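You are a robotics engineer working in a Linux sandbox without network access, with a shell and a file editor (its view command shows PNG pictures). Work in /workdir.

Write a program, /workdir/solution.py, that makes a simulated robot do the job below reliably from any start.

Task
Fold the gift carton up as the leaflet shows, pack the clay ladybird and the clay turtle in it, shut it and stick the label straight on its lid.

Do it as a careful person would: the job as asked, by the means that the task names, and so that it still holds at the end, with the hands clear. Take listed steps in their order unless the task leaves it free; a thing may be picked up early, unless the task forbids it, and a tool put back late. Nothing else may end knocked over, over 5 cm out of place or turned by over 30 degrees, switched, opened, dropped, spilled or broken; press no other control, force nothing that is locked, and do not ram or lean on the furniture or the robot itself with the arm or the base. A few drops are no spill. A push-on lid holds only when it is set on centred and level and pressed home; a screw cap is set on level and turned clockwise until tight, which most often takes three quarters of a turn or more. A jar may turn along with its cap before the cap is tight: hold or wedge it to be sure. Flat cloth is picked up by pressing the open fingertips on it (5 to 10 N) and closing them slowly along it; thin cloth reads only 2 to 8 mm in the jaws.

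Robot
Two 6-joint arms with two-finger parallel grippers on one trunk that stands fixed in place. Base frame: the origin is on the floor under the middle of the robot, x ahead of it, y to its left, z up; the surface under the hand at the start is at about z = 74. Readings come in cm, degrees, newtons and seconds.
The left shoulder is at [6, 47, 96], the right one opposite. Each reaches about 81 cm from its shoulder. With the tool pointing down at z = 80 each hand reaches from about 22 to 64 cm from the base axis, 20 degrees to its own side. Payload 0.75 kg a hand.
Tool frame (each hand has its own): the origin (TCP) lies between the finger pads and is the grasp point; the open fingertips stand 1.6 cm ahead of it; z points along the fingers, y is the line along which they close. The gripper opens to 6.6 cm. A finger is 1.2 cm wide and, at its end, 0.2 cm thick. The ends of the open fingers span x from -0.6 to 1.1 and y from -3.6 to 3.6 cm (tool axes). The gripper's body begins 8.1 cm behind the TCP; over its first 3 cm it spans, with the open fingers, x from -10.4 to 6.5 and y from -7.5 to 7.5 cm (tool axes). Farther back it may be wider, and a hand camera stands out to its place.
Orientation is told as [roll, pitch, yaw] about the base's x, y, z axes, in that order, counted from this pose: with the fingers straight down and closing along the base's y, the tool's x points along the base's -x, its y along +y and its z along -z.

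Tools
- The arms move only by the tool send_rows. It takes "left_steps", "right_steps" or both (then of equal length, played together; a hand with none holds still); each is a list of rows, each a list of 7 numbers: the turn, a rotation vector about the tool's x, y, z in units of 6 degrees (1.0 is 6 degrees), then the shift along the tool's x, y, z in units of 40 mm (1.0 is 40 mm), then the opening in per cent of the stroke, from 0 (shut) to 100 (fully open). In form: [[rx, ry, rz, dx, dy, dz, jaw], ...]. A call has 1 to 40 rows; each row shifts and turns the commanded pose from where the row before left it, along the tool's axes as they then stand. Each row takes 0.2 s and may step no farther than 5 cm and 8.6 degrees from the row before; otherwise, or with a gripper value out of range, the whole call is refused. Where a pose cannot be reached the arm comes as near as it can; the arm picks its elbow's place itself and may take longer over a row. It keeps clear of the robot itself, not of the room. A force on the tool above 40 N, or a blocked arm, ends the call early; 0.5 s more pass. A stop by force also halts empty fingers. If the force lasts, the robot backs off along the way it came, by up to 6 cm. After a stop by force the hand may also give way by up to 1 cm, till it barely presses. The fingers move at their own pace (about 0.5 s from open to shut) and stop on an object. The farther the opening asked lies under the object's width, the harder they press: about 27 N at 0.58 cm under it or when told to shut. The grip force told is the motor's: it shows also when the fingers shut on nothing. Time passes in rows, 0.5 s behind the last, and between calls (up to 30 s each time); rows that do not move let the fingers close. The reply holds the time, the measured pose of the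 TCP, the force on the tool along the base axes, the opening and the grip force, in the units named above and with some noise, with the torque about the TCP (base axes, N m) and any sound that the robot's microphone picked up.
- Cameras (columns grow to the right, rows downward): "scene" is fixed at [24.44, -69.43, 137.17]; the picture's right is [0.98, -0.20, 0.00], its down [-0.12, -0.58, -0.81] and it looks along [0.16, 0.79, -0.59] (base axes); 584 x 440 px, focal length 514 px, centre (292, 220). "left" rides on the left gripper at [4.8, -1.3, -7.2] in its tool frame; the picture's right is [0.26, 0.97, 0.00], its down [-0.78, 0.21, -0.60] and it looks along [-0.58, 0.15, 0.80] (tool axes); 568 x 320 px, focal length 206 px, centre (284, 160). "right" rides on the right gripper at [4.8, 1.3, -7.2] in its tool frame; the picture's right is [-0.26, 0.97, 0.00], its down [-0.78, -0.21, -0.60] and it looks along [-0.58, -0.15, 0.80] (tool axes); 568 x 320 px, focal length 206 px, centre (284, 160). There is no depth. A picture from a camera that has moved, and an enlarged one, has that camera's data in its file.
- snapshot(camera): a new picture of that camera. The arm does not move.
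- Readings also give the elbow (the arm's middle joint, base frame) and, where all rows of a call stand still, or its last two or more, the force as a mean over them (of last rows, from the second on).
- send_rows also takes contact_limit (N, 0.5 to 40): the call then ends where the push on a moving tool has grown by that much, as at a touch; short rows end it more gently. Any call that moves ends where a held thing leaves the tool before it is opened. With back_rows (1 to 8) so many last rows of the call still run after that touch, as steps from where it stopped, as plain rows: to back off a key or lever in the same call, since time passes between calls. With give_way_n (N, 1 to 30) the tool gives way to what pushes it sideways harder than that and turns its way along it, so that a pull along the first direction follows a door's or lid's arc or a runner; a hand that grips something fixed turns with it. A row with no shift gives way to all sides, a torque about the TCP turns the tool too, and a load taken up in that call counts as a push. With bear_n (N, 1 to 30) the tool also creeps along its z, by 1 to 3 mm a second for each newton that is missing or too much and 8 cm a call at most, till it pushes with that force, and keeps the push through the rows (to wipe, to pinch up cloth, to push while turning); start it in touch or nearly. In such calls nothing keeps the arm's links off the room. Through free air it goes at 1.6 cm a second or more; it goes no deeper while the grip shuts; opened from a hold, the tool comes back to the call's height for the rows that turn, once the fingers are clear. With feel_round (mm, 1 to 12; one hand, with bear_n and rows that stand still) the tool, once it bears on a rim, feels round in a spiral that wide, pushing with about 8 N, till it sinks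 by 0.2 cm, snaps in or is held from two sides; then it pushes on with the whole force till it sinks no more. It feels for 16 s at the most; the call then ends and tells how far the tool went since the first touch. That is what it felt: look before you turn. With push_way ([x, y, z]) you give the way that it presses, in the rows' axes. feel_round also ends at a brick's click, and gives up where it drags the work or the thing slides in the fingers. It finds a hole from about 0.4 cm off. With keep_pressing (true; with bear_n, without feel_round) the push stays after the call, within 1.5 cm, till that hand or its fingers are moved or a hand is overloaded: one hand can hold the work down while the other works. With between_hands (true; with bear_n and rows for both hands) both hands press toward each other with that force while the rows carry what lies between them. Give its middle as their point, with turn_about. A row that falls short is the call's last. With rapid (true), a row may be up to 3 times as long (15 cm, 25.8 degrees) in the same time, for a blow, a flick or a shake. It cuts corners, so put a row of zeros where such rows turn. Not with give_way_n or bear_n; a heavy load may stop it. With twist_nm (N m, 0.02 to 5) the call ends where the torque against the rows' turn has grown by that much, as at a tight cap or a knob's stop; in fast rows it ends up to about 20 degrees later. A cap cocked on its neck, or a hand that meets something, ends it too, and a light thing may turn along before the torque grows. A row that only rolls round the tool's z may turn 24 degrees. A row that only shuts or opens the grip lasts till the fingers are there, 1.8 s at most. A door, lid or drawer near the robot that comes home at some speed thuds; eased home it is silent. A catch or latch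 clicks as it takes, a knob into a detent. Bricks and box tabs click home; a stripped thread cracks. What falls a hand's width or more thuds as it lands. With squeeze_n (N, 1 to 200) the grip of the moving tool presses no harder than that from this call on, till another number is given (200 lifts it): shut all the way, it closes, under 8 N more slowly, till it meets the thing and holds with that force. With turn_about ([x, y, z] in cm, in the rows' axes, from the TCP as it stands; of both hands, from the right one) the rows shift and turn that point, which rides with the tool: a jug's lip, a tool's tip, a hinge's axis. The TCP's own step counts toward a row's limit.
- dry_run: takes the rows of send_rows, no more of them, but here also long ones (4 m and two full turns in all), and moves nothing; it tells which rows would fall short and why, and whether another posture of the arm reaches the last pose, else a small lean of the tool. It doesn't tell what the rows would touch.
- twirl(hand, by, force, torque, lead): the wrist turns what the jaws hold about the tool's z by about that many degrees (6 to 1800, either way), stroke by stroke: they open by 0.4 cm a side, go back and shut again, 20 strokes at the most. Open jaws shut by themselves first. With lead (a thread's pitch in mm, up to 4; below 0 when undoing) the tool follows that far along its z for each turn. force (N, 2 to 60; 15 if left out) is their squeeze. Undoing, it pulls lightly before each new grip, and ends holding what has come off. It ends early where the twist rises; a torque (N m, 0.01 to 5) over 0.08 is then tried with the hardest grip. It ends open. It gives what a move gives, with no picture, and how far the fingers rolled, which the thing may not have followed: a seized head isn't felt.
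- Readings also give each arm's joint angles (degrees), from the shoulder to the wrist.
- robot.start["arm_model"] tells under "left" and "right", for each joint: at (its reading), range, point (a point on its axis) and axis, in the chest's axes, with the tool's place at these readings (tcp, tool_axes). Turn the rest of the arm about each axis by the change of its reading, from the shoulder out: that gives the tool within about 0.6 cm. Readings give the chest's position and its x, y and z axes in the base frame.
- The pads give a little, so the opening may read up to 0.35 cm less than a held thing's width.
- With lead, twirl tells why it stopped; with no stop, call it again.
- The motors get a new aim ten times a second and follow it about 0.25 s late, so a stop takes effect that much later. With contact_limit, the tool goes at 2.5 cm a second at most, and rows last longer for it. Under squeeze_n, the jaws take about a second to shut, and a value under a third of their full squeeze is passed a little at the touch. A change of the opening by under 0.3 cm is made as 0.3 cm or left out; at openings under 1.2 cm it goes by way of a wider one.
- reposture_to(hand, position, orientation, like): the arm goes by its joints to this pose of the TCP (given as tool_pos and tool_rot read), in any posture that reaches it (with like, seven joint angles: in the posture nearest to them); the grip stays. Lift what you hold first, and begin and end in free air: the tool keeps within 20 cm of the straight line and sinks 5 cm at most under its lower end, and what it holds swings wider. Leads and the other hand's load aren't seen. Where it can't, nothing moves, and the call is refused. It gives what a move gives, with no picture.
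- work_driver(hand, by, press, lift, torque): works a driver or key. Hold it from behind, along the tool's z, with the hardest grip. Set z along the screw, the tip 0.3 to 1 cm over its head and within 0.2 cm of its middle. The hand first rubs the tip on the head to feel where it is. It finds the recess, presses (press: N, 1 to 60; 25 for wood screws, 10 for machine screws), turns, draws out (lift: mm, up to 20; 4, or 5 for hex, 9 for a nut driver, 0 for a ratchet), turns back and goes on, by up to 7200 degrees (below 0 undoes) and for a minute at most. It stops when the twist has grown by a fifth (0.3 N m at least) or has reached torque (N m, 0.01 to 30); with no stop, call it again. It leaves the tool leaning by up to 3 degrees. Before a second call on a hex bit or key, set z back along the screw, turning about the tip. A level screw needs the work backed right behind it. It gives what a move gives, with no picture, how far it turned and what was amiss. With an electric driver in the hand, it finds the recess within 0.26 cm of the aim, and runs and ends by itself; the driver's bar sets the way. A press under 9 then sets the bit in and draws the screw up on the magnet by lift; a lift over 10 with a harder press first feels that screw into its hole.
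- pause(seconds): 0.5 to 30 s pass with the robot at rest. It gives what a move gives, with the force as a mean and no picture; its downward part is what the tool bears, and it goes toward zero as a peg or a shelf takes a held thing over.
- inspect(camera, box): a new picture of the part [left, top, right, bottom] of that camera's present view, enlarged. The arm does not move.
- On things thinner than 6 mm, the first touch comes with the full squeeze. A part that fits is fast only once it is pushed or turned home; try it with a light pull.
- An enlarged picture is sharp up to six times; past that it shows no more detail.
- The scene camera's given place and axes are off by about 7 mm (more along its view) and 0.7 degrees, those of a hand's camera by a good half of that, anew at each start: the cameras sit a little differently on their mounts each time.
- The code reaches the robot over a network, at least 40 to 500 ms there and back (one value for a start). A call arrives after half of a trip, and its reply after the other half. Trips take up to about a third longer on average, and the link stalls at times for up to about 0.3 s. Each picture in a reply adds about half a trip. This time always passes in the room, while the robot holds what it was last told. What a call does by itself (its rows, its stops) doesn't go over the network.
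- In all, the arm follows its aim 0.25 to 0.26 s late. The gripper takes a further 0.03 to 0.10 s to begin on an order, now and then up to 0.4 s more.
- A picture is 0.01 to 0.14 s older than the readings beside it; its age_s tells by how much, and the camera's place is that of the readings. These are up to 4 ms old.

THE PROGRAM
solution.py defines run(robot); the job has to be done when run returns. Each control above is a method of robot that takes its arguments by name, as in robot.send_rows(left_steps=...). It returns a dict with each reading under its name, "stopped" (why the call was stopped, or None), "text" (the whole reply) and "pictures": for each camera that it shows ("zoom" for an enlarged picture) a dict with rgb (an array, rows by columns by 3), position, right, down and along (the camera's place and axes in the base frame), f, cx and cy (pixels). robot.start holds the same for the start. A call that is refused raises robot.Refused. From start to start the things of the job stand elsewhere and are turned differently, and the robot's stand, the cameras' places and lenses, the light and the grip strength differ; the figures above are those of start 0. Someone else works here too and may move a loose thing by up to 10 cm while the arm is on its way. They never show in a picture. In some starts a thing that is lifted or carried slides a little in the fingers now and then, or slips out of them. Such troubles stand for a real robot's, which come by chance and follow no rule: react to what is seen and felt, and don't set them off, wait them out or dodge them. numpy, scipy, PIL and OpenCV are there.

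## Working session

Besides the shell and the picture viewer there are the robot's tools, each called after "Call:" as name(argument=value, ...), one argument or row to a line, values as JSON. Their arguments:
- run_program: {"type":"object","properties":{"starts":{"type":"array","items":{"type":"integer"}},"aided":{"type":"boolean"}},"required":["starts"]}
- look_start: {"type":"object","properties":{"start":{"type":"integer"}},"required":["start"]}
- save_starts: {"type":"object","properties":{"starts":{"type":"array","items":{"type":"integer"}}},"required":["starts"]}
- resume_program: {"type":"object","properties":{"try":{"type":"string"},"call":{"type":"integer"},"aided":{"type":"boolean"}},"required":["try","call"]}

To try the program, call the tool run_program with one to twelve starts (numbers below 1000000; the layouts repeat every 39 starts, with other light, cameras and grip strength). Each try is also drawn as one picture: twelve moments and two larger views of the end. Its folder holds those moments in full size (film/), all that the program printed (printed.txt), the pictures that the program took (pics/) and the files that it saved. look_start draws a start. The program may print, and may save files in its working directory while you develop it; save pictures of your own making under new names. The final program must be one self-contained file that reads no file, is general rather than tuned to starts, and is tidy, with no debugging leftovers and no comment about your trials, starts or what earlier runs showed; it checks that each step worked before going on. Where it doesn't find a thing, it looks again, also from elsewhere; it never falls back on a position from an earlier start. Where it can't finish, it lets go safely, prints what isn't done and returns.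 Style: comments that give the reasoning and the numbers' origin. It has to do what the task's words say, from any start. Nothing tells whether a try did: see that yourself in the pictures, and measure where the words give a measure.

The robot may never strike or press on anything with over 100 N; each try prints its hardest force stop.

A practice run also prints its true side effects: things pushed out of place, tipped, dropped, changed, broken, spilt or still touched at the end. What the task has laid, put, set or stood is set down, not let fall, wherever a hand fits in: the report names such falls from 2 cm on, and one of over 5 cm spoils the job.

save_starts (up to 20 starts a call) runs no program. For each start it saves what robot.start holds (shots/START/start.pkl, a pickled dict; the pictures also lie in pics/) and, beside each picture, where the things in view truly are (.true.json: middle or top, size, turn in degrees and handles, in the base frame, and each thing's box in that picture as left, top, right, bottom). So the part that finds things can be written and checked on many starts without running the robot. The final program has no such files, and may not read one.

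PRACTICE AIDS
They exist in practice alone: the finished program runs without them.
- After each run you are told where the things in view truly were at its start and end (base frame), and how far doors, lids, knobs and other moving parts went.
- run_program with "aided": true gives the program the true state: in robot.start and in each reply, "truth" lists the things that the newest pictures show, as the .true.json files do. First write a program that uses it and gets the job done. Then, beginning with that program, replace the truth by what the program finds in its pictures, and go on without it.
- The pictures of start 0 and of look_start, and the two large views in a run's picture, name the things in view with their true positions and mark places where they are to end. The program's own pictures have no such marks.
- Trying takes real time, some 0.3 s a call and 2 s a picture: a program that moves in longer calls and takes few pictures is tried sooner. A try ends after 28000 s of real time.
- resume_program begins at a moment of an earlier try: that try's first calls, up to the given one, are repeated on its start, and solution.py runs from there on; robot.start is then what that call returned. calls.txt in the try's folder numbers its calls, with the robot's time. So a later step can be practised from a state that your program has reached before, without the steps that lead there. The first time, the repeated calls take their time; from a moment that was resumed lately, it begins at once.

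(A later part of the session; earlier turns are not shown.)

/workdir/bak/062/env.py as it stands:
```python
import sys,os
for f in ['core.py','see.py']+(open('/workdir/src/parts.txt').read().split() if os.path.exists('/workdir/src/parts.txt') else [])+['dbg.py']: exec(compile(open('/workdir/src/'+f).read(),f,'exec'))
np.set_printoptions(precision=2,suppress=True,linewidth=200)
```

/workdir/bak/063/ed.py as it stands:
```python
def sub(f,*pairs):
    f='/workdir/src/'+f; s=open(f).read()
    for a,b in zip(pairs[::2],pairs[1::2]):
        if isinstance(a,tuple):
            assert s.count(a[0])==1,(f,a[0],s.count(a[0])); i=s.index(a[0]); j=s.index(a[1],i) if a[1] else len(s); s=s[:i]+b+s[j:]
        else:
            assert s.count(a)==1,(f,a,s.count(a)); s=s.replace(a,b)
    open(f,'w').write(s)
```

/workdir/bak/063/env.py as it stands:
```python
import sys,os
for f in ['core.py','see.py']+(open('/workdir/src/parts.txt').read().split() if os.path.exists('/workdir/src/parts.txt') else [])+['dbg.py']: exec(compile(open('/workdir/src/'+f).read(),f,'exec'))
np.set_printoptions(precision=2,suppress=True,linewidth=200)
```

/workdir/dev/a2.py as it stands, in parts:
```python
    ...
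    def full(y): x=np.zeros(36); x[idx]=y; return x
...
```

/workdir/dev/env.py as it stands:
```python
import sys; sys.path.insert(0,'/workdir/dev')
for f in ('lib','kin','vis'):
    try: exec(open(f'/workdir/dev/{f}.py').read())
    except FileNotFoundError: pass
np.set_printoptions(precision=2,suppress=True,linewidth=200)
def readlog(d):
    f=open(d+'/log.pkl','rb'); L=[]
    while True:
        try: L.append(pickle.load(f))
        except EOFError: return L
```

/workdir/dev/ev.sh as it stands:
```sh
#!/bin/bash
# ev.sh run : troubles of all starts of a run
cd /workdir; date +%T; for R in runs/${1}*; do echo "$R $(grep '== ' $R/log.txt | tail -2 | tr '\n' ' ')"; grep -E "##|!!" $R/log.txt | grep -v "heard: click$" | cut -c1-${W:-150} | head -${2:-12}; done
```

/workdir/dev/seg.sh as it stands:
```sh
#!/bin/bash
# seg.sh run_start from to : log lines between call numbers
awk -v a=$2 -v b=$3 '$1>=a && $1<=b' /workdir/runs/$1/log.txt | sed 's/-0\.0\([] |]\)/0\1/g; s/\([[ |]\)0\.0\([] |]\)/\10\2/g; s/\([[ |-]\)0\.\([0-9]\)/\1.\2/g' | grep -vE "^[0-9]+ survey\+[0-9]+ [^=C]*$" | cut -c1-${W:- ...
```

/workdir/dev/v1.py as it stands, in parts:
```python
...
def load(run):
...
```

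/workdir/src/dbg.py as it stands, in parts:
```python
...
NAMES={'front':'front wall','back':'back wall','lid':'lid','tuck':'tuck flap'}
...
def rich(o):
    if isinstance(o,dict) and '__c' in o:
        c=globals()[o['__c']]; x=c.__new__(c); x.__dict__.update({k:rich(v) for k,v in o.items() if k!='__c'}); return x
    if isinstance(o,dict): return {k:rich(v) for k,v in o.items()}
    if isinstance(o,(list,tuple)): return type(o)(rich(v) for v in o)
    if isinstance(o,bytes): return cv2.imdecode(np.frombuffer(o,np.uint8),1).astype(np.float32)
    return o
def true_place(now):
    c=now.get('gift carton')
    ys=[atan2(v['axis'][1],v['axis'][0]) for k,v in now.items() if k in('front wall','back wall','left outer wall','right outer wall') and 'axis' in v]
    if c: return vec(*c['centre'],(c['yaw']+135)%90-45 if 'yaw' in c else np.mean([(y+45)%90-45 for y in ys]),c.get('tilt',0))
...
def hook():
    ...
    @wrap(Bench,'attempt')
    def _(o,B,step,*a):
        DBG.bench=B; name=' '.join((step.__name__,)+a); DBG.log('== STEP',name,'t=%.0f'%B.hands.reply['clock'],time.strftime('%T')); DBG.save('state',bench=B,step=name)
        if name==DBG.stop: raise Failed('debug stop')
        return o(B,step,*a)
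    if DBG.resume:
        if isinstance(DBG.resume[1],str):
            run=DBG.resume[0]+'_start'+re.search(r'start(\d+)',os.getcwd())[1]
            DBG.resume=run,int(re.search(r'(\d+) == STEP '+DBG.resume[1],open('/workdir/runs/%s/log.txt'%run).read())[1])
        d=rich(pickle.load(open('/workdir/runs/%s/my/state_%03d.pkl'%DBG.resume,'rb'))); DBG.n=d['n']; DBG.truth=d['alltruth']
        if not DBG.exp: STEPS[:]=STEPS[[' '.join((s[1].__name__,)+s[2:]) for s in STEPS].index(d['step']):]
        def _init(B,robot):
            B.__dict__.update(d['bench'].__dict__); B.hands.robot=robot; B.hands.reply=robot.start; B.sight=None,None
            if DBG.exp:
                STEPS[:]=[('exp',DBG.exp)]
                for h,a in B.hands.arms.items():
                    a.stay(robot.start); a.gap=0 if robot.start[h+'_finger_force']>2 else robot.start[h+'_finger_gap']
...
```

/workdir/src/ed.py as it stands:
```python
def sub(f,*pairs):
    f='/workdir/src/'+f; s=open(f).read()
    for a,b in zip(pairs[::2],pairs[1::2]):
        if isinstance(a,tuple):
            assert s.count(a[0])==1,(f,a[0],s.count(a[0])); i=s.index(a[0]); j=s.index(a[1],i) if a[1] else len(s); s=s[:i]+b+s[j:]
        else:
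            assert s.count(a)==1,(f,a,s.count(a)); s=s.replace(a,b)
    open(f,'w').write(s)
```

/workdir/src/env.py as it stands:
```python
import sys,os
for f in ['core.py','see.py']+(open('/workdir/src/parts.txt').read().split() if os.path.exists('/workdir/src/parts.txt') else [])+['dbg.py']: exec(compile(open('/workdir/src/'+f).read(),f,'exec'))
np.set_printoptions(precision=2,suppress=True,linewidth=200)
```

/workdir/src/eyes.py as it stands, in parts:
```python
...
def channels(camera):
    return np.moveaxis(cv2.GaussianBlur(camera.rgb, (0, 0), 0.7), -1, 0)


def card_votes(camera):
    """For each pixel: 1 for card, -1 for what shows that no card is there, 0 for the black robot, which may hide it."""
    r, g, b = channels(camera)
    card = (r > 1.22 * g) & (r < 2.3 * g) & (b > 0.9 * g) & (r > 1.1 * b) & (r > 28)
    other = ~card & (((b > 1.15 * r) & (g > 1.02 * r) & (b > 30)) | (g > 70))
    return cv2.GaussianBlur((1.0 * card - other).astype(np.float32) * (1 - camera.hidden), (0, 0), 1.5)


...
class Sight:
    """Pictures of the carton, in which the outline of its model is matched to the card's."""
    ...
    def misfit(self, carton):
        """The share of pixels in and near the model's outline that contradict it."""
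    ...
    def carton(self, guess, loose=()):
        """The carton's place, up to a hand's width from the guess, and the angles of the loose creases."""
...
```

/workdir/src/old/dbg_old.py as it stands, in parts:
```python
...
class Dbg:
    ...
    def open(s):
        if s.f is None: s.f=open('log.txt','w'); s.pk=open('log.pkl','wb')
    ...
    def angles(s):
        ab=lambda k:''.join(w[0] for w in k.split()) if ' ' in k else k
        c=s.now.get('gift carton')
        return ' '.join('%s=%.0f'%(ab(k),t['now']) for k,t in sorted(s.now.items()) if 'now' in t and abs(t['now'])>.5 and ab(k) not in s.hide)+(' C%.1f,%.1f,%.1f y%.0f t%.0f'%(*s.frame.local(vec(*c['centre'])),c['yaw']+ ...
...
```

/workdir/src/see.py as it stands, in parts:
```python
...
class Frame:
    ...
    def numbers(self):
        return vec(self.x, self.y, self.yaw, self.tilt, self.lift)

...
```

```bash
cd /workdir; mkdir -p bak/063; cp src/*.py bak/063/; W=110 dev/ev.sh 063 6; grep ">> fit" runs/063_start11/log.txt | cut -c1-130; cat src/eyes.py
```

```text
22:41:53
runs/063_start1 356 == STEP check_label t=869 22:35:40 365 == END t=890 22:35:55 
224 !! stopped in row 3 (left hand): the held thing left the tool; the commanded pose is now the measured one
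226 ## Upset pack+10 stopped in row 3 (left hand): the held thing left the tool; the commanded pose is now the
runs/063_start11 281 == STEP bend_flaps right t=701 22:31:23 328 == END t=802 22:33:46 
307 ## Upset match+2 the carton does not look as it should
310 ## Upset match+2 the carton does not look as it should
325 ## Upset match+2 the carton does not look as it should
328 ## Upset match+2 the carton does not look as it should
328 ## Failed attempt+8 the carton does not look as it should
runs/063_start13 360 == STEP check_label t=1010 22:37:41 369 == END t=1033 22:37:56 
runs/063_start17 348 == STEP check_label t=968 22:37:33 357 == END t=991 22:37:48 
300 !! stopped in row 3 (left hand): the held thing left the tool; the commanded pose is now the measured one
runs/063_start20 349 == STEP check_label t=945 22:37:01 358 == END t=968 22:37:16 
runs/063_start27 371 == STEP check_label t=902 22:36:11 380 == END t=923 22:36:25 
35 ## Upset pick_up+8 the ladybird was moved
runs/063_start3 347 == STEP check_label t=948 22:37:10 356 == END t=971 22:37:27 
258 !! stopped in row 9 (left hand): the held thing left the tool; the commanded pose is now the measured one
runs/063_start30 347 == STEP check_label t=847 22:36:08 356 == END t=868 22:36:22 
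181 !! stopped in row 10 (left hand): the held thing left the tool; the commanded pose is now the measured one
runs/063_start31 339 == STEP check_label t=857 22:35:01 348 == END t=878 22:35:16 
runs/063_start4 377 == STEP check_label t=1006 22:37:34 386 == END t=1028 22:37:50 
237 !! stopped in row 32 (left hand): the held thing left the tool; the commanded pose is now the measured one
239 ## Upset pack+10 stopped in row 32 (left hand): the held thing left the tool; the commanded pose is now th
25 >> fit 0.0s 32.9 -5.6 -0.5 moved -0.1 0.1 0.0 err -0.45 0.47 -0.55 mis 0.073
47 >> fit 0.1s 32.9 -5.6 -0.5 moved 0.0 -0.0 0.0 err -0.45 0.46 -0.55 mis 0.014 front -2/0 back 0/-0
93 >> fit 0.1s 35.6 0.6 -0.4 moved 0.1 0.6 -0.4 err -0.47 0.59 -0.38 mis 0.012 front 82/82 back 79/78
93 >> fit 0.1s 35.6 0.6 -0.4 moved 0.0 0.0 0.0 err -0.47 0.59 -0.38 mis 0.012 front 82/82 back 79/78
121 >> fit 0.1s 35.7 0.7 -0.6 moved 0.1 0.1 -0.2 err -0.49 0.49 -0.62 mis 0.101 front 83/82 back 80/78
150 >> fit 0.1s 35.8 0.6 -0.1 moved 0.1 -0.1 0.5 err -0.42 0.53 -0.12 mis 0.044 front 83/82 back 80/78 ro -2/0
181 >> fit 0.2s 35.5 1.0 0.1 moved -0.3 0.4 0.2 err -0.44 0.43 0.12 mis 0.050 front 89/88 back 90/88 ro 92/90 ri 90/90
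181 >> fit 0.1s 35.5 1.0 0.1 moved 0.0 -0.0 0.0 err -0.44 0.39 0.12 mis 0.050 lo -1/1
213 >> fit 0.1s 35.1 1.2 0.1 moved -0.4 0.2 0.0 err -0.61 0.24 0.12 mis 0.089 lo 90/90 li 90/84
213 >> fit 0.1s 35.3 1.3 0.1 moved 0.3 0.1 0.0 err -0.36 0.34 0.12 mis 0.079 lid -1/-1
232 >> fit 0.1s 35.4 1.4 0.1 moved 0.1 0.0 0.0 err -0.31 0.36 0.12 mis 0.075 lid -1/-1
252 >> fit 0.1s 35.3 1.4 -0.6 moved -0.1 0.1 -0.7 err -0.34 0.32 -0.57 mis 0.117 lid -1/-1
281 >> fit 0.1s 35.3 2.0 -1.7 moved 0.0 0.5 -1.1 err -0.51 0.46 -0.70 mis 0.144 lid 0/-1 tuck 52/52
281 >> fit 0.1s 35.3 2.0 -1.6 moved 0.0 0.0 0.1 err -0.47 0.46 -0.58 mis 0.143 lid 0/-1
307 >> fit 0.1s 39.1 5.0 9.2 moved 0.1 -0.0 -0.8 err -0.38 0.37 -0.75 mis 0.232 lid 0/-1 tuck 51/51
310 >> fit 0.1s 39.2 5.0 9.9 moved 0.2 0.0 -0.1 err -0.31 0.40 -0.12 mis 0.224 lid 0/-1
313 >> fit 0.1s 39.2 5.1 10.1 moved 0.2 0.1 0.1 err -0.34 0.47 0.05 mis 0.200 lid 0/-1
325 >> fit 0.1s 39.2 4.8 8.9 moved 0.2 -0.2 -1.1 err -0.41 0.35 -1.12 mis 0.220 lid 0/-1 tuck 52/51
328 >> fit 0.1s 39.1 4.8 8.0 moved 0.1 -0.2 -2.0 err -0.51 0.38 -2.00 mis 0.227 lid 0/-1


# ---------------------------------------------------------------------------------------------
# Finding the half-made carton, the animals and the label in the hand cameras' pictures
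# ---------------------------------------------------------------------------------------------

def channels(camera):
    return np.moveaxis(cv2.GaussianBlur(camera.rgb, (0, 0), 0.7), -1, 0)


def card_votes(camera):
    """For each pixel: 1 for card, -1 for what shows that no card is there, 0 for the black robot, which may hide it."""
    r, g, b = channels(camera)
    card = (r > 1.22 * g) & (r < 2.3 * g) & (b > 0.9 * g) & (r > 1.1 * b) & (r > 28)
    other = ~card & (((b > 1.15 * r) & (g > 1.02 * r) & (b > 30)) | (g > 70))
    return cv2.GaussianBlur((1.0 * card - other).astype(np.float32) * (1 - camera.hidden), (0, 0), 1.5)


def votes_under(votes, mask):
    return cv2.mean(votes, mask)[0] * cv2.countNonZero(mask)


def climb(score, start, steps, halvings):
    """Pattern search for the numbers with the highest score: steps in each while that gains, then halves the steps."""
    best, steps = np.array(start, float), np.diag(np.array(steps, float))
    top = score(best)
    for _ in range(halvings + 1):
        for _ in range(8):
            before = best
            for step in steps:
                for trial in (best + step, best - step):
                    value = score(trial)
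                    if value > top:
                        best, top = trial, value
                        break
            if best is before:
                break
        steps = steps / 2
    return best


class Sight:
    """Pictures of the carton, in which the outline of its model is matched to the card's."""

    def __init__(self, cameras):
        self.cameras = cameras
        self.votes = [card_votes(camera) for camera in cameras]

    def masks(self, frame, solids):
        """Of each panel only the face towards the camera is pink; its cut edges are grey."""
        faces = [frame.point(solid).reshape(2, -1, 3) for solid in solids]
        return [camera.mask([inner if (inner[0] - outer[0]) @ (camera.p - inner[0]) > 0 else outer
                             for outer, inner in faces]) for camera in self.cameras]

    def score(self, frame, solids):
        return sum(map(votes_under, self.votes, self.masks(frame, solids)))

    def misfit(self, carton):
        """The share of pixels in and near the model's outline that contradict it."""
        wrong = right = 0.0
        for votes, mask in zip(self.votes, self.masks(carton.frame, carton.solids())):
            near = cv2.dilate(mask, np.ones((41, 41), np.uint8)) - mask
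            right += votes_under(np.maximum(votes, 0), mask)
            wrong += votes_under(np.maximum(-votes, 0), mask) + votes_under(np.maximum(votes, 0), near)
        return (wrong + 100) / (wrong + right + 100)

    def placed(self, carton, step):
        solids, (*place, tilt, lift) = carton.solids(), carton.frame.numbers
        place = climb(lambda x: self.score(Frame(*x, tilt, lift), solids), place, (step, step, 4 * step),
                      int(np.log2(step / 0.03)))
        return carton.moved(*place, tilt, lift)

    def crease(self, carton, name, angles):
        """The one of these angles that fits best; a crease that does not show keeps near the angle expected."""
        def merit(angle):
            return self.score(carton.frame, carton.folded({name: angle}).solids()) - abs(angle - carton.angles[name])

        return carton.folded({name: float(max(angles, key=merit))})

    def carton(self, guess, loose=()):
        """The carton's place, up to a hand's width from the guess, and the angles of the loose creases."""
        carton = self.placed(guess, 4.0)
        for name in loose:
            carton = self.crease(carton, name, range(-10, 131, 10))

        def model(x):
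            return carton.moved(*x[:3]).folded(dict(zip(loose, x[3:])))

        def merit(x):
            strain = sum(abs(angle - guess.angles[name]) for name, angle in zip(loose, x[3:]))
            return self.score(Frame(*x[:3]), model(x).solids()) - strain

        if not loose:
            return carton
        return model(climb(merit, [*carton.frame.numbers[:3], *(carton.angles[name] for name in loose)],
                           [0.4, 0.4, 1.6] + [6] * len(loose), 3))


def plan_view(camera, frame, reach, cell):
    """What the camera sees of a frame's xy plane: (points in the frame, colours, which of them are in view)."""
    xs, ys = (np.arange(-half, half + cell / 2, cell) for half in reach)
    points = np.stack([*np.meshgrid(xs, ys), np.zeros((len(ys), len(xs)))], -1)
    pixels = np.clip(camera.project(frame.point(points)), -10, 5000).astype(np.float32)
    seen = cv2.remap(1 - camera.hidden, pixels[..., 0], pixels[..., 1], cv2.INTER_NEAREST) > 0
    return points, np.moveaxis(camera.colours(pixels), -1, 0), seen


def is_red(r, g, b):
    return (r > 2.4 * g) & (r > 2.0 * b) & (r > 35)


def is_green(r, g, b):
    return (g > 1.25 * b) & (g > 0.95 * r) & (g > 22)


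ANIMALS = {"ladybird": is_red, "turtle": is_green}


def disc(radius):
    return cv2.getStructuringElement(cv2.MORPH_ELLIPSE, (2 * radius + 1,) * 2)


def grown(mask, radius):
    return cv2.dilate(mask.astype(np.uint8), disc(radius)) > 0


def shrunk(mask, radius):
    return ~grown(~mask, radius)


def find_animal(camera, name):
    """The animal's middle and long axis, as a Frame, and whether all of it shows; None if it is not in view."""
    cell, table = 0.15, Frame(41, 5, 0, lift=0.7)  # a plane through the animals' widest part
    points, (r, g, b), seen = plan_view(camera, table, (23, 58), cell)
    paint = shrunk(grown(ANIMALS[name](r, g, b) & seen, 3), 3)
    labels, count = ndimage.label(grown(shrunk(paint, 4), 4))
    # Either shell covers about 12 square cm, and has board or card all round it where the wooden table has not.
    shells = [labels == 1 + index for index in range(count)]
    shells = [shell for shell in shells if 4 < cell ** 2 * shell.sum() < 28
              and (b > 0.85 * g)[seen & grown(shell, 13) & ~grown(shell, 7)].mean() > 0.7]
    if not shells:
        return None, False
    shell = max(shells, key=np.sum)
    near = grown(shell, 11)
    # The turtle's head and legs are green as well; the ladybird's head is black.
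    limbs = paint if name == "turtle" else (g < 0.45 * np.median(g[near & seen & ~shell])) & (b < 1.25 * r + 2)
    labels, _ = ndimage.label(shrunk(grown(shell | limbs & near & seen, 2), 2))
    body = labels == labels[shell].max()
    axis = np.linalg.eigh(np.cov(points[body][:, :2].T))[1][:, 1]
    return Frame(*table.point(points[body].mean(0))[:2], atan2(axis[1], axis[0])), seen[grown(body, 2)].all()


LABEL = np.array([(3.75, 2.5, 0), (-3.75, 2.5, 0), (-3.75, -2.5, 0), (3.75, -2.5, 0)])


def find_label(camera, plane, reach):
    """The label's (x, y, yaw) in a frame's xy plane: a red heart in the middle of a white oblong. None if not seen."""
    cell = 0.1
    points, (r, g, b), seen = plan_view(camera, plane, reach, cell)
    pale = seen & (r < 1.2 * g) & (b < 1.15 * r) & (b > 0.75 * r) & (g > 60)
    hearts, count = ndimage.label(grown(shrunk(seen & (r > 1.8 * g) & (r > 50), 2), 2))
    for heart in (hearts == 1 + index for index in range(count)):
        middle = points[heart].mean(0)
        around = abs(np.linalg.norm(points - middle, axis=-1) - 1.6) < 0.4
        if not 0.4 < cell ** 2 * heart.sum() < 4 or pale[around].mean() < 0.5:
            continue
        white = pale & (g > 0.6 * np.percentile(g[around], 80))
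        white = shrunk(grown(white, 3), 3)  # over print and border
        votes = cv2.GaussianBlur(white.astype(np.float32), (0, 0), 1.2)

        def share(x, scale=1.0):
            u, v = np.meshgrid(np.linspace(-1, 1, 76), np.linspace(-1, 1, 51))
            spots = (np.stack([u, v], -1) * LABEL[0, :2] * scale) @ rot_z(x[2])[:2, :2].T + x[:2]
            return ndimage.map_coordinates(votes, ((spots + reach) / cell).T[::-1], order=1).mean()

        start = max((vec(*middle[:2], yaw) for yaw in range(-80, 91, 10)), key=share)
        best = climb(share, start, (0.3, 0.3, 4), 4)
        if share(best) > 0.7 and share(best, 1.5) < 0.65:
            return best
    return None
```

```bash
cd /workdir; cat dev/ov.py; python3 dev/ov.py dev/v.png runs/063_start11/my/fit_307.pkl; for R in runs/06[23]*; do echo -n "$(basename $R):$(grep -o 'mis [0-9.]*' $R/log.txt | cut -c5- | sort -n | tail -1) "; done; echo; dev/seg.sh 063_start1 219 240 | cut -c1-150;  dev/seg.sh 063_start4 233 256 | cut -c1-150
```

```text
# ov.py out fit.pkl... : overlay of found (green) model on the pictures
import sys; sys.path.insert(0,'/workdir/src')
from env import *
ims=[]
for f in sys.argv[2:]:
    d=rich(pickle.load(open(f,'rb'))); K=d['found']; row=[]
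    for c in d['cameras']:
        S=2; im=cv2.resize(np.clip(c.rgb,0,255).astype(np.uint8)[:,:,::-1],None,fx=S,fy=S,interpolation=cv2.INTER_CUBIC).copy()
        for n,P in PANELS.items():
            R,t=K.place(n); px=(c.project(K.frame.point(P.corners@R.T+t))+.5)*S-.5
            cv2.polylines(im,[np.round(px*16).astype(np.int32)],True,(0,255,0),1,cv2.LINE_AA,4)
        row.append(im[:560,220:920])
    ims.append(np.hstack(row+[np.zeros_like(row[0])]*(2-len(row))))
cv2.imwrite(sys.argv[1],np.vstack(ims))
062_start0:0.174 062_start18:0.169 062_start22:0.170 062_start27:0.191 062_start29:0.170 062_start3:0.030 062_start4:0.055 062_start9:0.178 063_start1:0.174 063_start11:0.232 063_start13:0.175 063_start17:0.168 063_start20:0.172 063_start27:0.176 063_start3:0.163 063_start30:0.180 063_start31:0.173 063_start4:0.180 
219 >> turtle 46.8 37.5 174.7 True true 46.7 37.3 75.5 174.0
220 pick_up+10 l[10.7 25.8 3.3|-.1 0 -.1|g6.60] 
221 pick_up+11 l[10.7 25.8 .4|-.2 0 0|g6.60] 
222 pick_up+12 l[10.5 25.7 .2|-.4 -.1 -.2|g3.76] 
223 pick_up+15 l[10.7 25.7 3.2|-.1 -.1 -.2|g3.78] 
224 !! stopped in row 3 (left hand): the held thing left the tool; the commanded pose is now the measured one
226 ## Upset pack+10 stopped in row 3 (left hand): the held thing left the tool; the commanded pose is now the measured one
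226 pack+10 l[6.1 25.2 3.5|-.1 0 0|g0.00] 
227 let_go+9 l[4.8 29.3 18.4|0 .1 0|g0.00] 
230 >> fit .1s 35.4 12.0 -1.0 moved 0 .1 .2 err .09 .29 -.02 mis .022 lid -1/-1
231 view_of+9 l[11.6 26.9 14.4|0 0 -.1|g6.60] 
232 >> turtle 46.6 37.1 165.9 True true 46.5 36.9 75.5 166.0
233 pick_up+5 l[10.8 25.1 7.4|.1 -.2 0|g6.60] 
234 >> turtle 46.7 37.1 165.8 True true 46.5 36.9 75.5 166.0
235 pick_up+10 l[10.8 25.1 3.4|0 -.2 0|g6.60] 
236 pick_up+11 l[10.8 25.1 .4|0 -.2 0|g6.60] 
237 pick_up+12 l[10.7 25.2 .1|-.2 0 -.3|g3.74] 
238 pick_up+15 l[10.7 25.2 3.1|-.1 -.1 -.3|g3.74] 
239 pack+10 l[3.0 25.1 3.4|0 .1 -.1|g3.74] 
240 pack+11 l[.1 2.6 4.5|-.1 0 .0|g3.74] 
233 pick_up+10 l[2.6 39.1 3.3|0 .1 -.1|g6.57] 
234 pick_up+11 l[2.6 39.0 .4|-.1 0 .0|g6.57] 
235 pick_up+12 l[2.5 39.0 .3|-.1 0 -.1|g3.72] 
236 pick_up+15 l[2.7 39.0 3.5|.1 0 .1|g3.72] 
237 !! stopped in row 32 (left hand): the held thing left the tool; the commanded pose is now the measured one
239 ## Upset pack+10 stopped in row 32 (left hand): the held thing left the tool; the commanded pose is now the measured one
239 pack+10 l[2.8 30.9 2.8|-.1 0 0|g0.02] 
240 let_go+9 l[1.0 34.9 17.6|-.1 -.1 -.1|g0.02] 
243 >> fit .1s 35.7 15.2 -.9 moved 0 .1 .1 err .06 .26 .15 mis .021 lid 0/-1
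244 view_of+9 l[2.6 40.3 14.6|-.2 0 .2|g6.59] 
245 >> turtle 39.3 46.9 97.6 True true 39.3 47.0 75.5 98.0
246 pick_up+5 l[3.0 31.8 7.3|-.1 0 -.1|g6.59] 
247 >> turtle 39.3 46.8 98.3 True true 39.3 47.0 75.5 98.0
248 pick_up+10 l[3.2 31.7 3.5|0 .0 .1|g6.59] 
249 pick_up+11 l[3.3 31.7 .5|.1 0 .1|g6.59] 
250 pick_up+12 l[3.2 31.5 .4|0 -.2 0|g3.74] 
251 pick_up+15 l[3.1 31.6 3.4|-.1 -.1 0|g3.74] 
253 pack+10 l[3.1 24.9 3.5|.1 -.1 0|g3.74] 
254 pack+11 l[.1 2.9 4.6|0 .3 .1|g3.74] 
255 set_down+2 l[.3 2.7 .8|0 .1 .1|g3.74] 
256 set_down+5 l[.3 2.7 .8|0 .1 .1|g4.64]  C[35.5 15.1 74.7 -2.0 0]
```

View /workdir/dev/v.png

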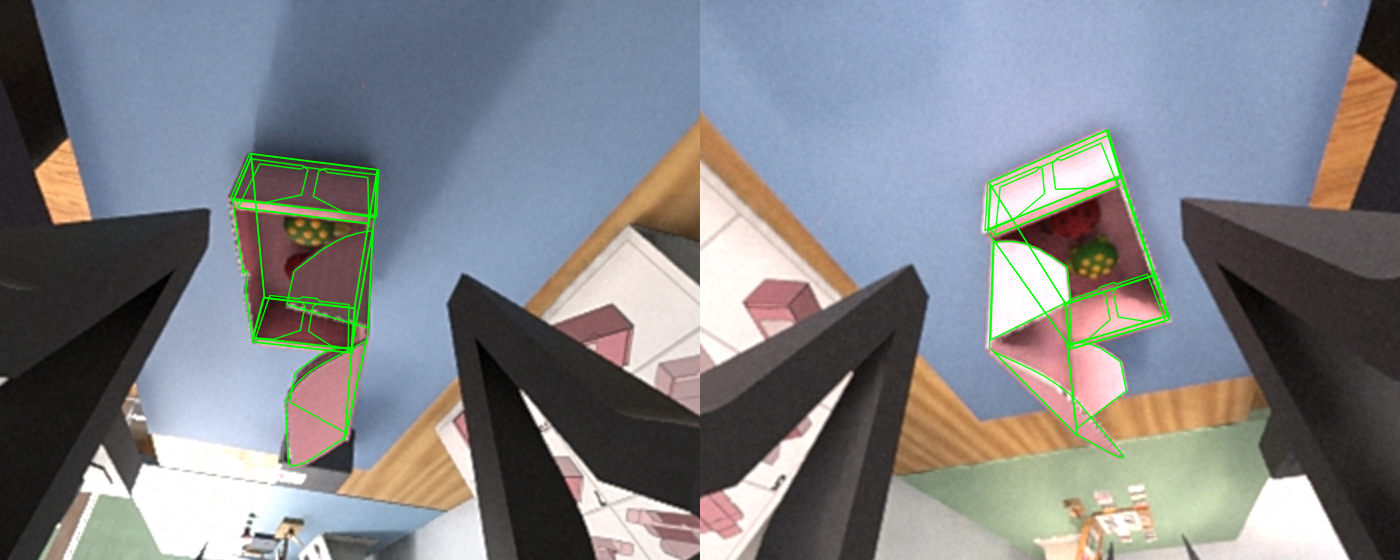

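```bash
cd /workdir/src; sed -n 1,280p see.py
```

```text
# ---------------------------------------------------------------------------------------------
# Pictures
# ---------------------------------------------------------------------------------------------

class Camera:
    """A picture with the place of the camera that took it."""

    def __init__(self, picture):
        self.rgb = np.asarray(picture["rgb"], np.float32)
        self.p = vec(*picture["position"])
        u, _, v = np.linalg.svd(np.stack([picture["right"], picture["down"], picture["along"]], 1))
        self.R = u @ v
        self.f = float(picture["f"])
        self.centre = vec(picture["cx"], picture["cy"]) - 0.5
        self.joints = None
        self.hidden = np.zeros(self.rgb.shape[:2], np.uint8)

    def project(self, points, place=None):
        p, R = place or (self.p, self.R)
        local = (points - p) @ R
        return self.centre + self.f * local[..., :2] / np.maximum(local[..., 2:], 1e-3)

    def rays(self, pixels):
        pixels = np.asarray(pixels, float)
        return np.concatenate([(pixels - self.centre) / self.f, np.ones(pixels.shape[:-1] + (1,))], -1) @ self.R.T

    def on_level(self, pixels, z):
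        rays = self.rays(pixels)
        return self.p + rays * (z - self.p[2]) / rays[..., 2:]

    def colours(self, pixels):
        """Colours at a two-dimensional array of pixels; black outside the picture."""
        pixels = np.clip(pixels, -10, 5000).astype(np.float32)
        return cv2.remap(self.rgb, pixels[..., 0], pixels[..., 1], cv2.INTER_LINEAR)

    def mask(self, solids):
        """The pixels that show any of these convex solids, each given by its corners."""
        mask = np.zeros(self.rgb.shape[:2], np.uint8)
        corners = np.clip(np.round(16 * self.project(np.concatenate(solids))), -1e5, 1e5).astype(np.int32)
        for part in np.split(corners, np.cumsum([len(solid) for solid in solids[:-1]])):
            cv2.fillConvexPoly(mask, cv2.convexHull(part), 1, shift=4)
        return mask


def finger_hulls(pose):
    """The fingers as wedges, a little too large: they grow from 1 by 0.2 cm to 5.5 by 2.2 cm over 6.5 cm."""
    corners = [(x, y, 0.15) for x in (-0.7, 0.7) for y in (-0.15, 0.4)]
    corners += [(x, y, -6.5) for x in (-3.3, 3.0) for y in (0, 3.2)]
    return [((corners + vec(0, pose.gap / 2, 0)) * vec(1, s, 1)) @ pose.R.T + pose.p for s in (1, -1)]


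def is_pink(colours):
    r, g, b = np.moveaxis(colours, -1, 0)
    return (r > 1.17 * g) & (r < 2.1 * g) & (b > 0.88 * g) & (r > 1.05 * b) & (r > 40)


def is_blue(colours):
    r, g, b = np.moveaxis(colours, -1, 0)
    return (b > 1.15 * r) & (g > 1.03 * r) & (b > 35)


# ---------------------------------------------------------------------------------------------
# The flat blank, which is also the target that the arms are calibrated on
# ---------------------------------------------------------------------------------------------

BOARD = 74.6
CARD = 0.3
CARD_COLOUR = vec(1.40, 1, 1.03)  # red and blue against green, in a camera without a cast
HALF_OUTLINE = [
    (-9.65, 0), (-9.96, 0.75), (-10.7, 1.08), (-10.7, 8.1), (-10.5, 8.15), (-10.4, 10.05), (-8.95, 12.48),
    (-5.6, 12.48), (-5.17, 12.05), (-5.0, 12.05), (-5.0, 14.35), (-4.58, 14.4), (-4.25, 20.62), (-1.05, 20.62),
    (-0.8, 20.95), (0.8, 20.95), (1.05, 20.62), (4.25, 20.62), (4.58, 14.4), (5.0, 14.35), (5.0, 12.05),
    (5.17, 12.05), (5.6, 12.48), (8.95, 12.48), (10.45, 10.05), (10.6, 8.2), (10.85, 8.1), (10.95, 7.3),
    (11.2, 8.2), (11.55, 9.0), (12.05, 9.7), (12.85, 10.55), (14.15, 11.6), (15.0, 12.22), (17.9, 12.22),
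    (19.65, 7.35), (20.3, 7.35), (20.4, 6.8), (23.5, 6.8), (24.2, 6.65), (24.93, 6.15), (25.43, 5.4), (25.6, 4.7)]
OUTLINE = np.array(HALF_OUTLINE + [(x, -y) for x, y in HALF_OUTLINE[:0:-1]])


class Frame:
    """The carton's place: origin on the board under the middle of its floor, x towards the lid, y to the left."""

    def __init__(self, x, y, yaw, tilt=0.0, lift=0.0):
        """In a hand, the carton may be lifted, and tilted about its back crease so that its front rises."""
        self.x, self.y, self.yaw, self.tilt, self.lift = x, y, yaw, tilt, lift
        self.R = rot_z(yaw) @ rot_y(tilt)
        self.origin = vec(x, y, BOARD + lift) + (rot_z(yaw) - self.R) @ vec(4.9, 0, CARD / 2)

    @property
    def numbers(self):
        return vec(self.x, self.y, self.yaw, self.tilt, self.lift)

    def point(self, local):
        return np.asarray(local, float) @ self.R.T + self.origin

    def local(self, point):
        return (point - self.origin) @ self.R

    def pose(self, local, R, gap=0.0, push=(0, 0, 0)):
        return Pose(self.point(local), self.R @ R, gap, self.R @ push)


def outline_marks():
    """Points every 3.5 mm along the straight parts of the blank's upper edge, with their outward normals."""
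    points, normals = [], []
    for a, b in zip(OUTLINE, np.roll(OUTLINE, -1, 0)):
        length = np.linalg.norm(b - a)
        if length > 0.75:
            along = (b - a) / length
            for s in np.linspace(0.3, length - 0.3, int(length / 0.35)):
                points.append([*(a + s * along), CARD])
                normals.append([-along[1], along[0], 0])
    return np.array(points), np.array(normals)


MARKS, MARK_NORMALS = outline_marks()


def find_blank(cameras):
    """Matches the blank's shape, pink with blue around it, on a plan view made from the pictures."""
    cell = 0.5
    xs, ys = np.arange(-5, 85, cell), np.arange(-60, 60, cell)
    grid = np.stack([*np.meshgrid(xs, ys), np.full((len(ys), len(xs)), BOARD + CARD)], -1)
    seen = [camera.colours(camera.project(grid)) for camera in cameras]
    plan = np.clip(sum(1.0 * is_pink(colours) - 1.0 * is_blue(colours) for colours in seen), -1, 1)
    best = 0.0, None
    for yaw in range(-20, 21, 2):
        shape = np.zeros((121, 121), np.uint8)
        cv2.fillPoly(shape, [np.round(OUTLINE @ rot_z(yaw)[:2, :2].T / cell + 60).astype(np.int32)], 1)
        template = 2.0 * shape - cv2.dilate(shape, np.ones((13, 13), np.uint8))
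        scores = cv2.matchTemplate(plan.astype(np.float32), template.astype(np.float32), cv2.TM_CCORR)
        row, column = np.unravel_index(scores.argmax(), scores.shape)
        score = scores.max() / np.abs(template).sum()
        if score > best[0]:
            best = score, Frame(xs[column + 60], ys[row + 60], yaw)
    return best[1] if best[0] > 0.25 else None


def blank_edges(camera, place, frame, reach):
    """Seeks the step from pink to blue within so many pixels of each mark: (which marks, where, normals)."""
    points, normals = frame.point(MARKS), MARK_NORMALS @ frame.R.T
    pixels = camera.project(points, place)
    across = (camera.project(points + 0.05 * np.cross(normals, UP), place) - pixels)[:, ::-1] * vec(1, -1)
    across /= np.linalg.norm(across, axis=1, keepdims=True) + 1e-9
    across *= np.sign((across * (camera.project(points + 0.05 * normals, place) - pixels)).sum(1))[:, None]
    steps = np.arange(-reach - 5, reach + 5.1, 0.5)
    colours = camera.colours(pixels[:, None] + steps[None, :, None] * across[:, None])
    fall = -ndimage.gaussian_filter1d(colours[..., 0] - 0.5 * colours[..., 2], 1.5, axis=1, order=1)
    pink, blue = is_pink(colours), is_blue(colours)
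    fits = np.roll(pink, 5, 1) & np.roll(pink, 8, 1) & ~np.roll(pink, -8, 1)
    fits &= np.roll(blue, -6, 1) | np.roll(blue, -10, 1)
    fits[:, :10] = fits[:, -10:] = False
    scores = np.where(fits, fall, 0) * np.exp(-0.5 * (steps / reach) ** 2)
    found = np.flatnonzero(scores.max(1) > 1.5)
    peak = scores.argmax(1)[found]
    before, at, after = (fall[found, peak + k] for k in (-1, 0, 1))
    offset = steps[peak] + 0.5 * np.clip(0.5 * (before - after) / (before - 2 * at + after - 1e-9), -1, 1)
    return found, pixels[found] + offset[:, None] * across[found], across[found]


def edge_misses(camera, place, frame, edges):
    found, pixels, across = edges
    return ((camera.project(frame.point(MARKS[found]), place) - pixels) * across).sum(1)


def locate_camera(camera, frame):
    """The camera's place as the blank's outline shows it, and the edges; None where the outline does not fit."""
    starts = [(camera.p, camera.R)]
    seeming = find_blank([camera])
    if seeming is not None:
        starts.append((frame.point(seeming.local(camera.p)), frame.R @ seeming.R.T @ camera.R))
    best = 60, None
    for p, R in starts:
        def place(x):
            return p + x[:3], rot_vec(x[3:]) @ R

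        x = np.zeros(6)
        for reach in (30, 20, 12, 6, 3, 3):
            edges = blank_edges(camera, place(x), frame, reach)
            stiffness = vec(1, 1, 1, 0.4, 0.4, 0.4) * reach / 10
            x = least_squares(lambda x: np.r_[edge_misses(camera, place(x), frame, edges), x * stiffness], x,
                              loss="cauchy", f_scale=reach / 6, max_nfev=20).x
        close = abs(edge_misses(camera, place(x), frame, edges)) < 0.8
        if close.sum() > best[0] and close.mean() > 0.7:
            best = close.sum(), (place(x), edges)
    return best[1]


# The corners of the open fingertips that stand highest in a hand camera's picture, in the tool frame.
FINGER_CORNERS = np.array([[0.78, -3.38, 1.6], [0.78, 3.38, 1.6]])


def finger_corners(cameras, arm):
    """The fingers are what stays dark in all of a hand's pictures; returns the pixels of their corners."""
    bright = np.percentile([camera.rgb[..., 0] for camera in cameras], 85, axis=0).astype(np.float32)
    corners = []
    for guess, inward in zip(cameras[0].project(FINGER_CORNERS, arm.mount), (1, -1)):
        left, top = np.round(guess).astype(int) - 40
        patch = cv2.resize(bright[top:top + 80, left:left + 80], None, fx=4, fy=4, interpolation=cv2.INTER_CUBIC)
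        dark = patch < 0.5 * (np.percentile(patch, 2) + np.percentile(patch, 70))
        labels, count = ndimage.label(dark)
        rows, columns = np.nonzero(labels == 1 + np.argmax(ndimage.sum(dark, labels, range(1, count + 1))))
        k = np.argmin(rows - 0.4 * inward * columns)
        corners.append(vec(left, top) + (vec(columns[k], rows[k]) - 1.5) / 4)
    return np.array(corners)


# The spread to be expected of Arm.errors, from the robot's description.
ERROR_SPREAD = np.repeat([1.5, 2.5, 0.4, 0.4, 0.2, 0.4], 3)


def fit_arms(hands, frame, views, corners=None):
    """Fits both arms' errors and the blank's place to all (hand, camera, edges) at once; returns the place."""
    def misses(x):
        errors = dict(zip(HANDS, x[3:].reshape(2, 18)))
        # Neighbouring marks share their errors, so each counts for much less than its 0.3 pixel of noise.
        parts = [edge_misses(camera, hands.arms[hand].camera_at(camera.joints, errors[hand]), Frame(*x[:3]), edges)
                 for hand, camera, edges in views]
        parts = [0.5 * np.sign(part) * np.sqrt(np.log1p(part ** 2) + 0.05 * part ** 2) for part in parts]
        for hand, e in errors.items():
            parts.append(e / ERROR_SPREAD)
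            if corners:
                p, R = hands.arms[hand].mount
                camera = next(view[1] for view in views if view[0] == hand)
                miss = camera.project(FINGER_CORNERS, (p + e[6:9], rot_vec(e[9:12]) @ R)) - corners[hand]
                parts.append(2.0 * miss.ravel())
        return np.concatenate(parts)

    x = least_squares(misses, np.r_[frame.x, frame.y, frame.yaw, *(hands.arms[hand].errors for hand in HANDS)],
                      max_nfev=25).x
    for hand, errors in zip(HANDS, x[3:].reshape(2, 18)):
        hands.arms[hand].errors = errors
    return Frame(*x[:3])


# Views of the blank for the left hand (mirrored for the right): fingertips' place, heading against the arm's
# own, lean and roll. They differ in every joint, so that each joint's zero shows.
SURVEY = [((0, 6, 13), 0, 15, 0), ((8, 13, 12), 0, 35, -80), ((7, 3, 11), -25, 30, -130),
          ((2, 17, 10), -50, 30, -20), ((1, 4, 11), 35, 35, 60), ((6, 14, 14), 0, 0, -60)]


def calibrate(hands):
    """Finds the blank, and from pictures of it how far the arms and cameras are from what they read."""
    hands.pin_commands()
    frame = find_blank([Camera(picture) for picture in hands.robot.start["pictures"].values()])
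    if frame is None:
        hands.swing({hand: Pose(vec(30, 14 * SIDE[hand], 102), aim(0, -15), STROKE) for hand in HANDS})
        frame = find_blank([hands.look(name) for name in ("left", "right", "scene")])
    if frame is None:
        raise Failed("the flat carton was not found")
    views, pictures = [], {hand: [] for hand in HANDS}
    for index in range(len(SURVEY)):
        poses = {}
        for hand in HANDS:
            # The right hand takes the views in the opposite order: one hand is out while the other is in.
            (x, y, z), heading, lean, roll = SURVEY[index if hand == "left" else -1 - index]
            p = frame.point((x, y * SIDE[hand], z))
            poses[hand] = Pose(p, aim(hands.arms[hand].heading_to(p) + heading * SIDE[hand], lean, roll * SIDE[hand]),
                               STROKE)
            while not hands.arms[hand].reaches(poses[hand]) and abs(poses[hand].p[1]) < 40:
                poses[hand] = poses[hand].shifted(vec(0, SIDE[hand], 0))
        hands.swing(poses)
        for hand in HANDS:
            camera = hands.look(hand)
            pictures[hand].append(camera)
            located = locate_camera(camera, frame)
            if located:
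                views.append((hand, camera, located[1]))
        if index in (0, 2) and views:
            frame = fit_arms(hands, frame, views)
    if any(sum(view[0] == hand for view in views) < 3 for hand in HANDS):
        raise Failed("the hands' cameras did not see the flat carton well enough")
    frame = fit_arms(hands, frame, views, {hand: finger_corners(pictures[hand], hands.arms[hand]) for hand in HANDS})
    for hand in HANDS:
        card = np.concatenate([camera.colours((pixels - 4 * across)[None])[0]
                               for name, camera, (_, pixels, across) in views if name == hand])
        card = card[card[:, 1] > 10]
        hands.arms[hand].balance = (CARD_COLOUR / np.median(card / card[:, 1:2], axis=0)).astype(np.float32)
    return frame
```

```bash
cd /workdir/src; cat > ../dev/refit.py <<'E'
# refit.py glob : re-run Sight.carton on saved fits; prints error stats (gauge removed per run)
import sys,glob; sys.path.insert(0,'/workdir/src')
import env
from env import *
rows=[]
for R in sorted(glob.glob('/workdir/runs/'+sys.argv[1])):
    E=[]
    for f in sorted(glob.glob(R+'/my/fit_*.pkl')):
        d=rich(pickle.load(open(f,'rb'))); c=true_place(d['truth']); S=Sight(d['cameras']); K=S.carton(d['guess'],d['loose'])
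        e=K.frame.numbers[:3]-c[[0,1,3]] if c is not None else np.full(3,np.nan)
        a=max([abs(K.angles[n]-d['truth'][NAMES[n]]['now']) for n in d['loose'] if NAMES[n] in d['truth'] and 'inner' not in n]+[0])
        E.append([*e,S.misfit(K),a]); rows.append(f[14:].replace('/my/fit','').replace('.pkl',''))
    E=np.array(E); E[:,:3]-=np.nanmedian(E[:4,:3],0); A=E if len(E)==len(rows) else np.r_[A,E]
print('n',len(A),'rms',np.sqrt(np.nanmean(A**2,0)).round(3),'mean',np.nanmean(A,0).round(2))
for k,n in enumerate(('x','y','yaw','mis','ang')):
    print(n,*['%s %.2f'%(rows[i],A[i,k]) for i in np.argsort(-np.nan_to_num(abs(A[:,k])))[:4]],sep=' | ')
E
python3 ../dev/refit.py '06[23]*'
PYTHONPATH=.:$PYTHONPATH python3 - <<'E'
from ed import sub
sub('eyes.py',('def card_votes','def votes_under'),'''def card_votes(camera):
    """For each pixel: 1 for card, -1 for what shows that no card is there. The black robot, which may hide card, has
    no vote; nor has glare, and white has little: it may be card in full light, or the label."""
    r, g, b = channels(camera)
    card = (r > 1.22 * g) & (r < 2.3 * g) & (b > 0.9 * g) & (r > 1.1 * b) & (r > 28)
    other = ~card & (((b > 1.15 * r) & (g > 1.02 * r) & (b > 30)) | (g > 70)) & (r < 0.95 * r.max())
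    white = (b > 0.85 * g) & (r > 0.95 * np.maximum(g, b))
    return cv2.GaussianBlur((card - other * (1 - 0.6 * white)).astype(np.float32) * (1 - camera.hidden), (0, 0), 1.5)


''')
E
python3 ../dev/refit.py '06[23]*'
```

```text
n 230 rms [0.12 0.09 0.47 0.06 2.51] mean [ 0.03 -0.01 -0.11  0.04  0.57]
x | 062_start27_197 1.06 | 063_start4_178 -0.37 | 063_start17_162 -0.35 | 062_start4_084 -0.34
y | 062_start22_332 -0.27 | 062_start4_119 0.23 | 062_start18_075 0.22 | 062_start22_311 -0.22
yaw | 062_start27_197 3.14 | 063_start11_328 -1.49 | 063_start11_307 -1.49 | 063_start4_178 -1.47
mis | 063_start11_307 0.24 | 063_start11_328 0.23 | 063_start11_310 0.23 | 063_start11_325 0.23
ang | 062_start4_084 34.80 | 063_start1_363 7.75 | 063_start3_354 6.25 | 062_start9_385 4.50
n 230 rms [0.11 0.07 0.43 0.03 2.19] mean [ 0.02 -0.01 -0.06  0.02  0.45]
x | 062_start27_197 1.06 | 063_start17_162 -0.36 | 062_start4_084 -0.31 | 063_start4_178 -0.31
y | 062_start4_119 0.26 | 062_start22_311 -0.20 | 062_start22_332 -0.20 | 063_start13_367 -0.17
yaw | 062_start27_197 2.95 | 063_start4_178 -1.32 | 062_start27_230 -1.05 | 062_start22_237 -1.02
mis | 062_start27_197 0.19 | 063_start4_384 0.08 | 062_start29_347 0.07 | 063_start31_346 0.07
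ang | 062_start4_084 31.80 | 062_start9_327 3.30 | 063_start30_354 3.00 | 062_start29_289 2.70
```

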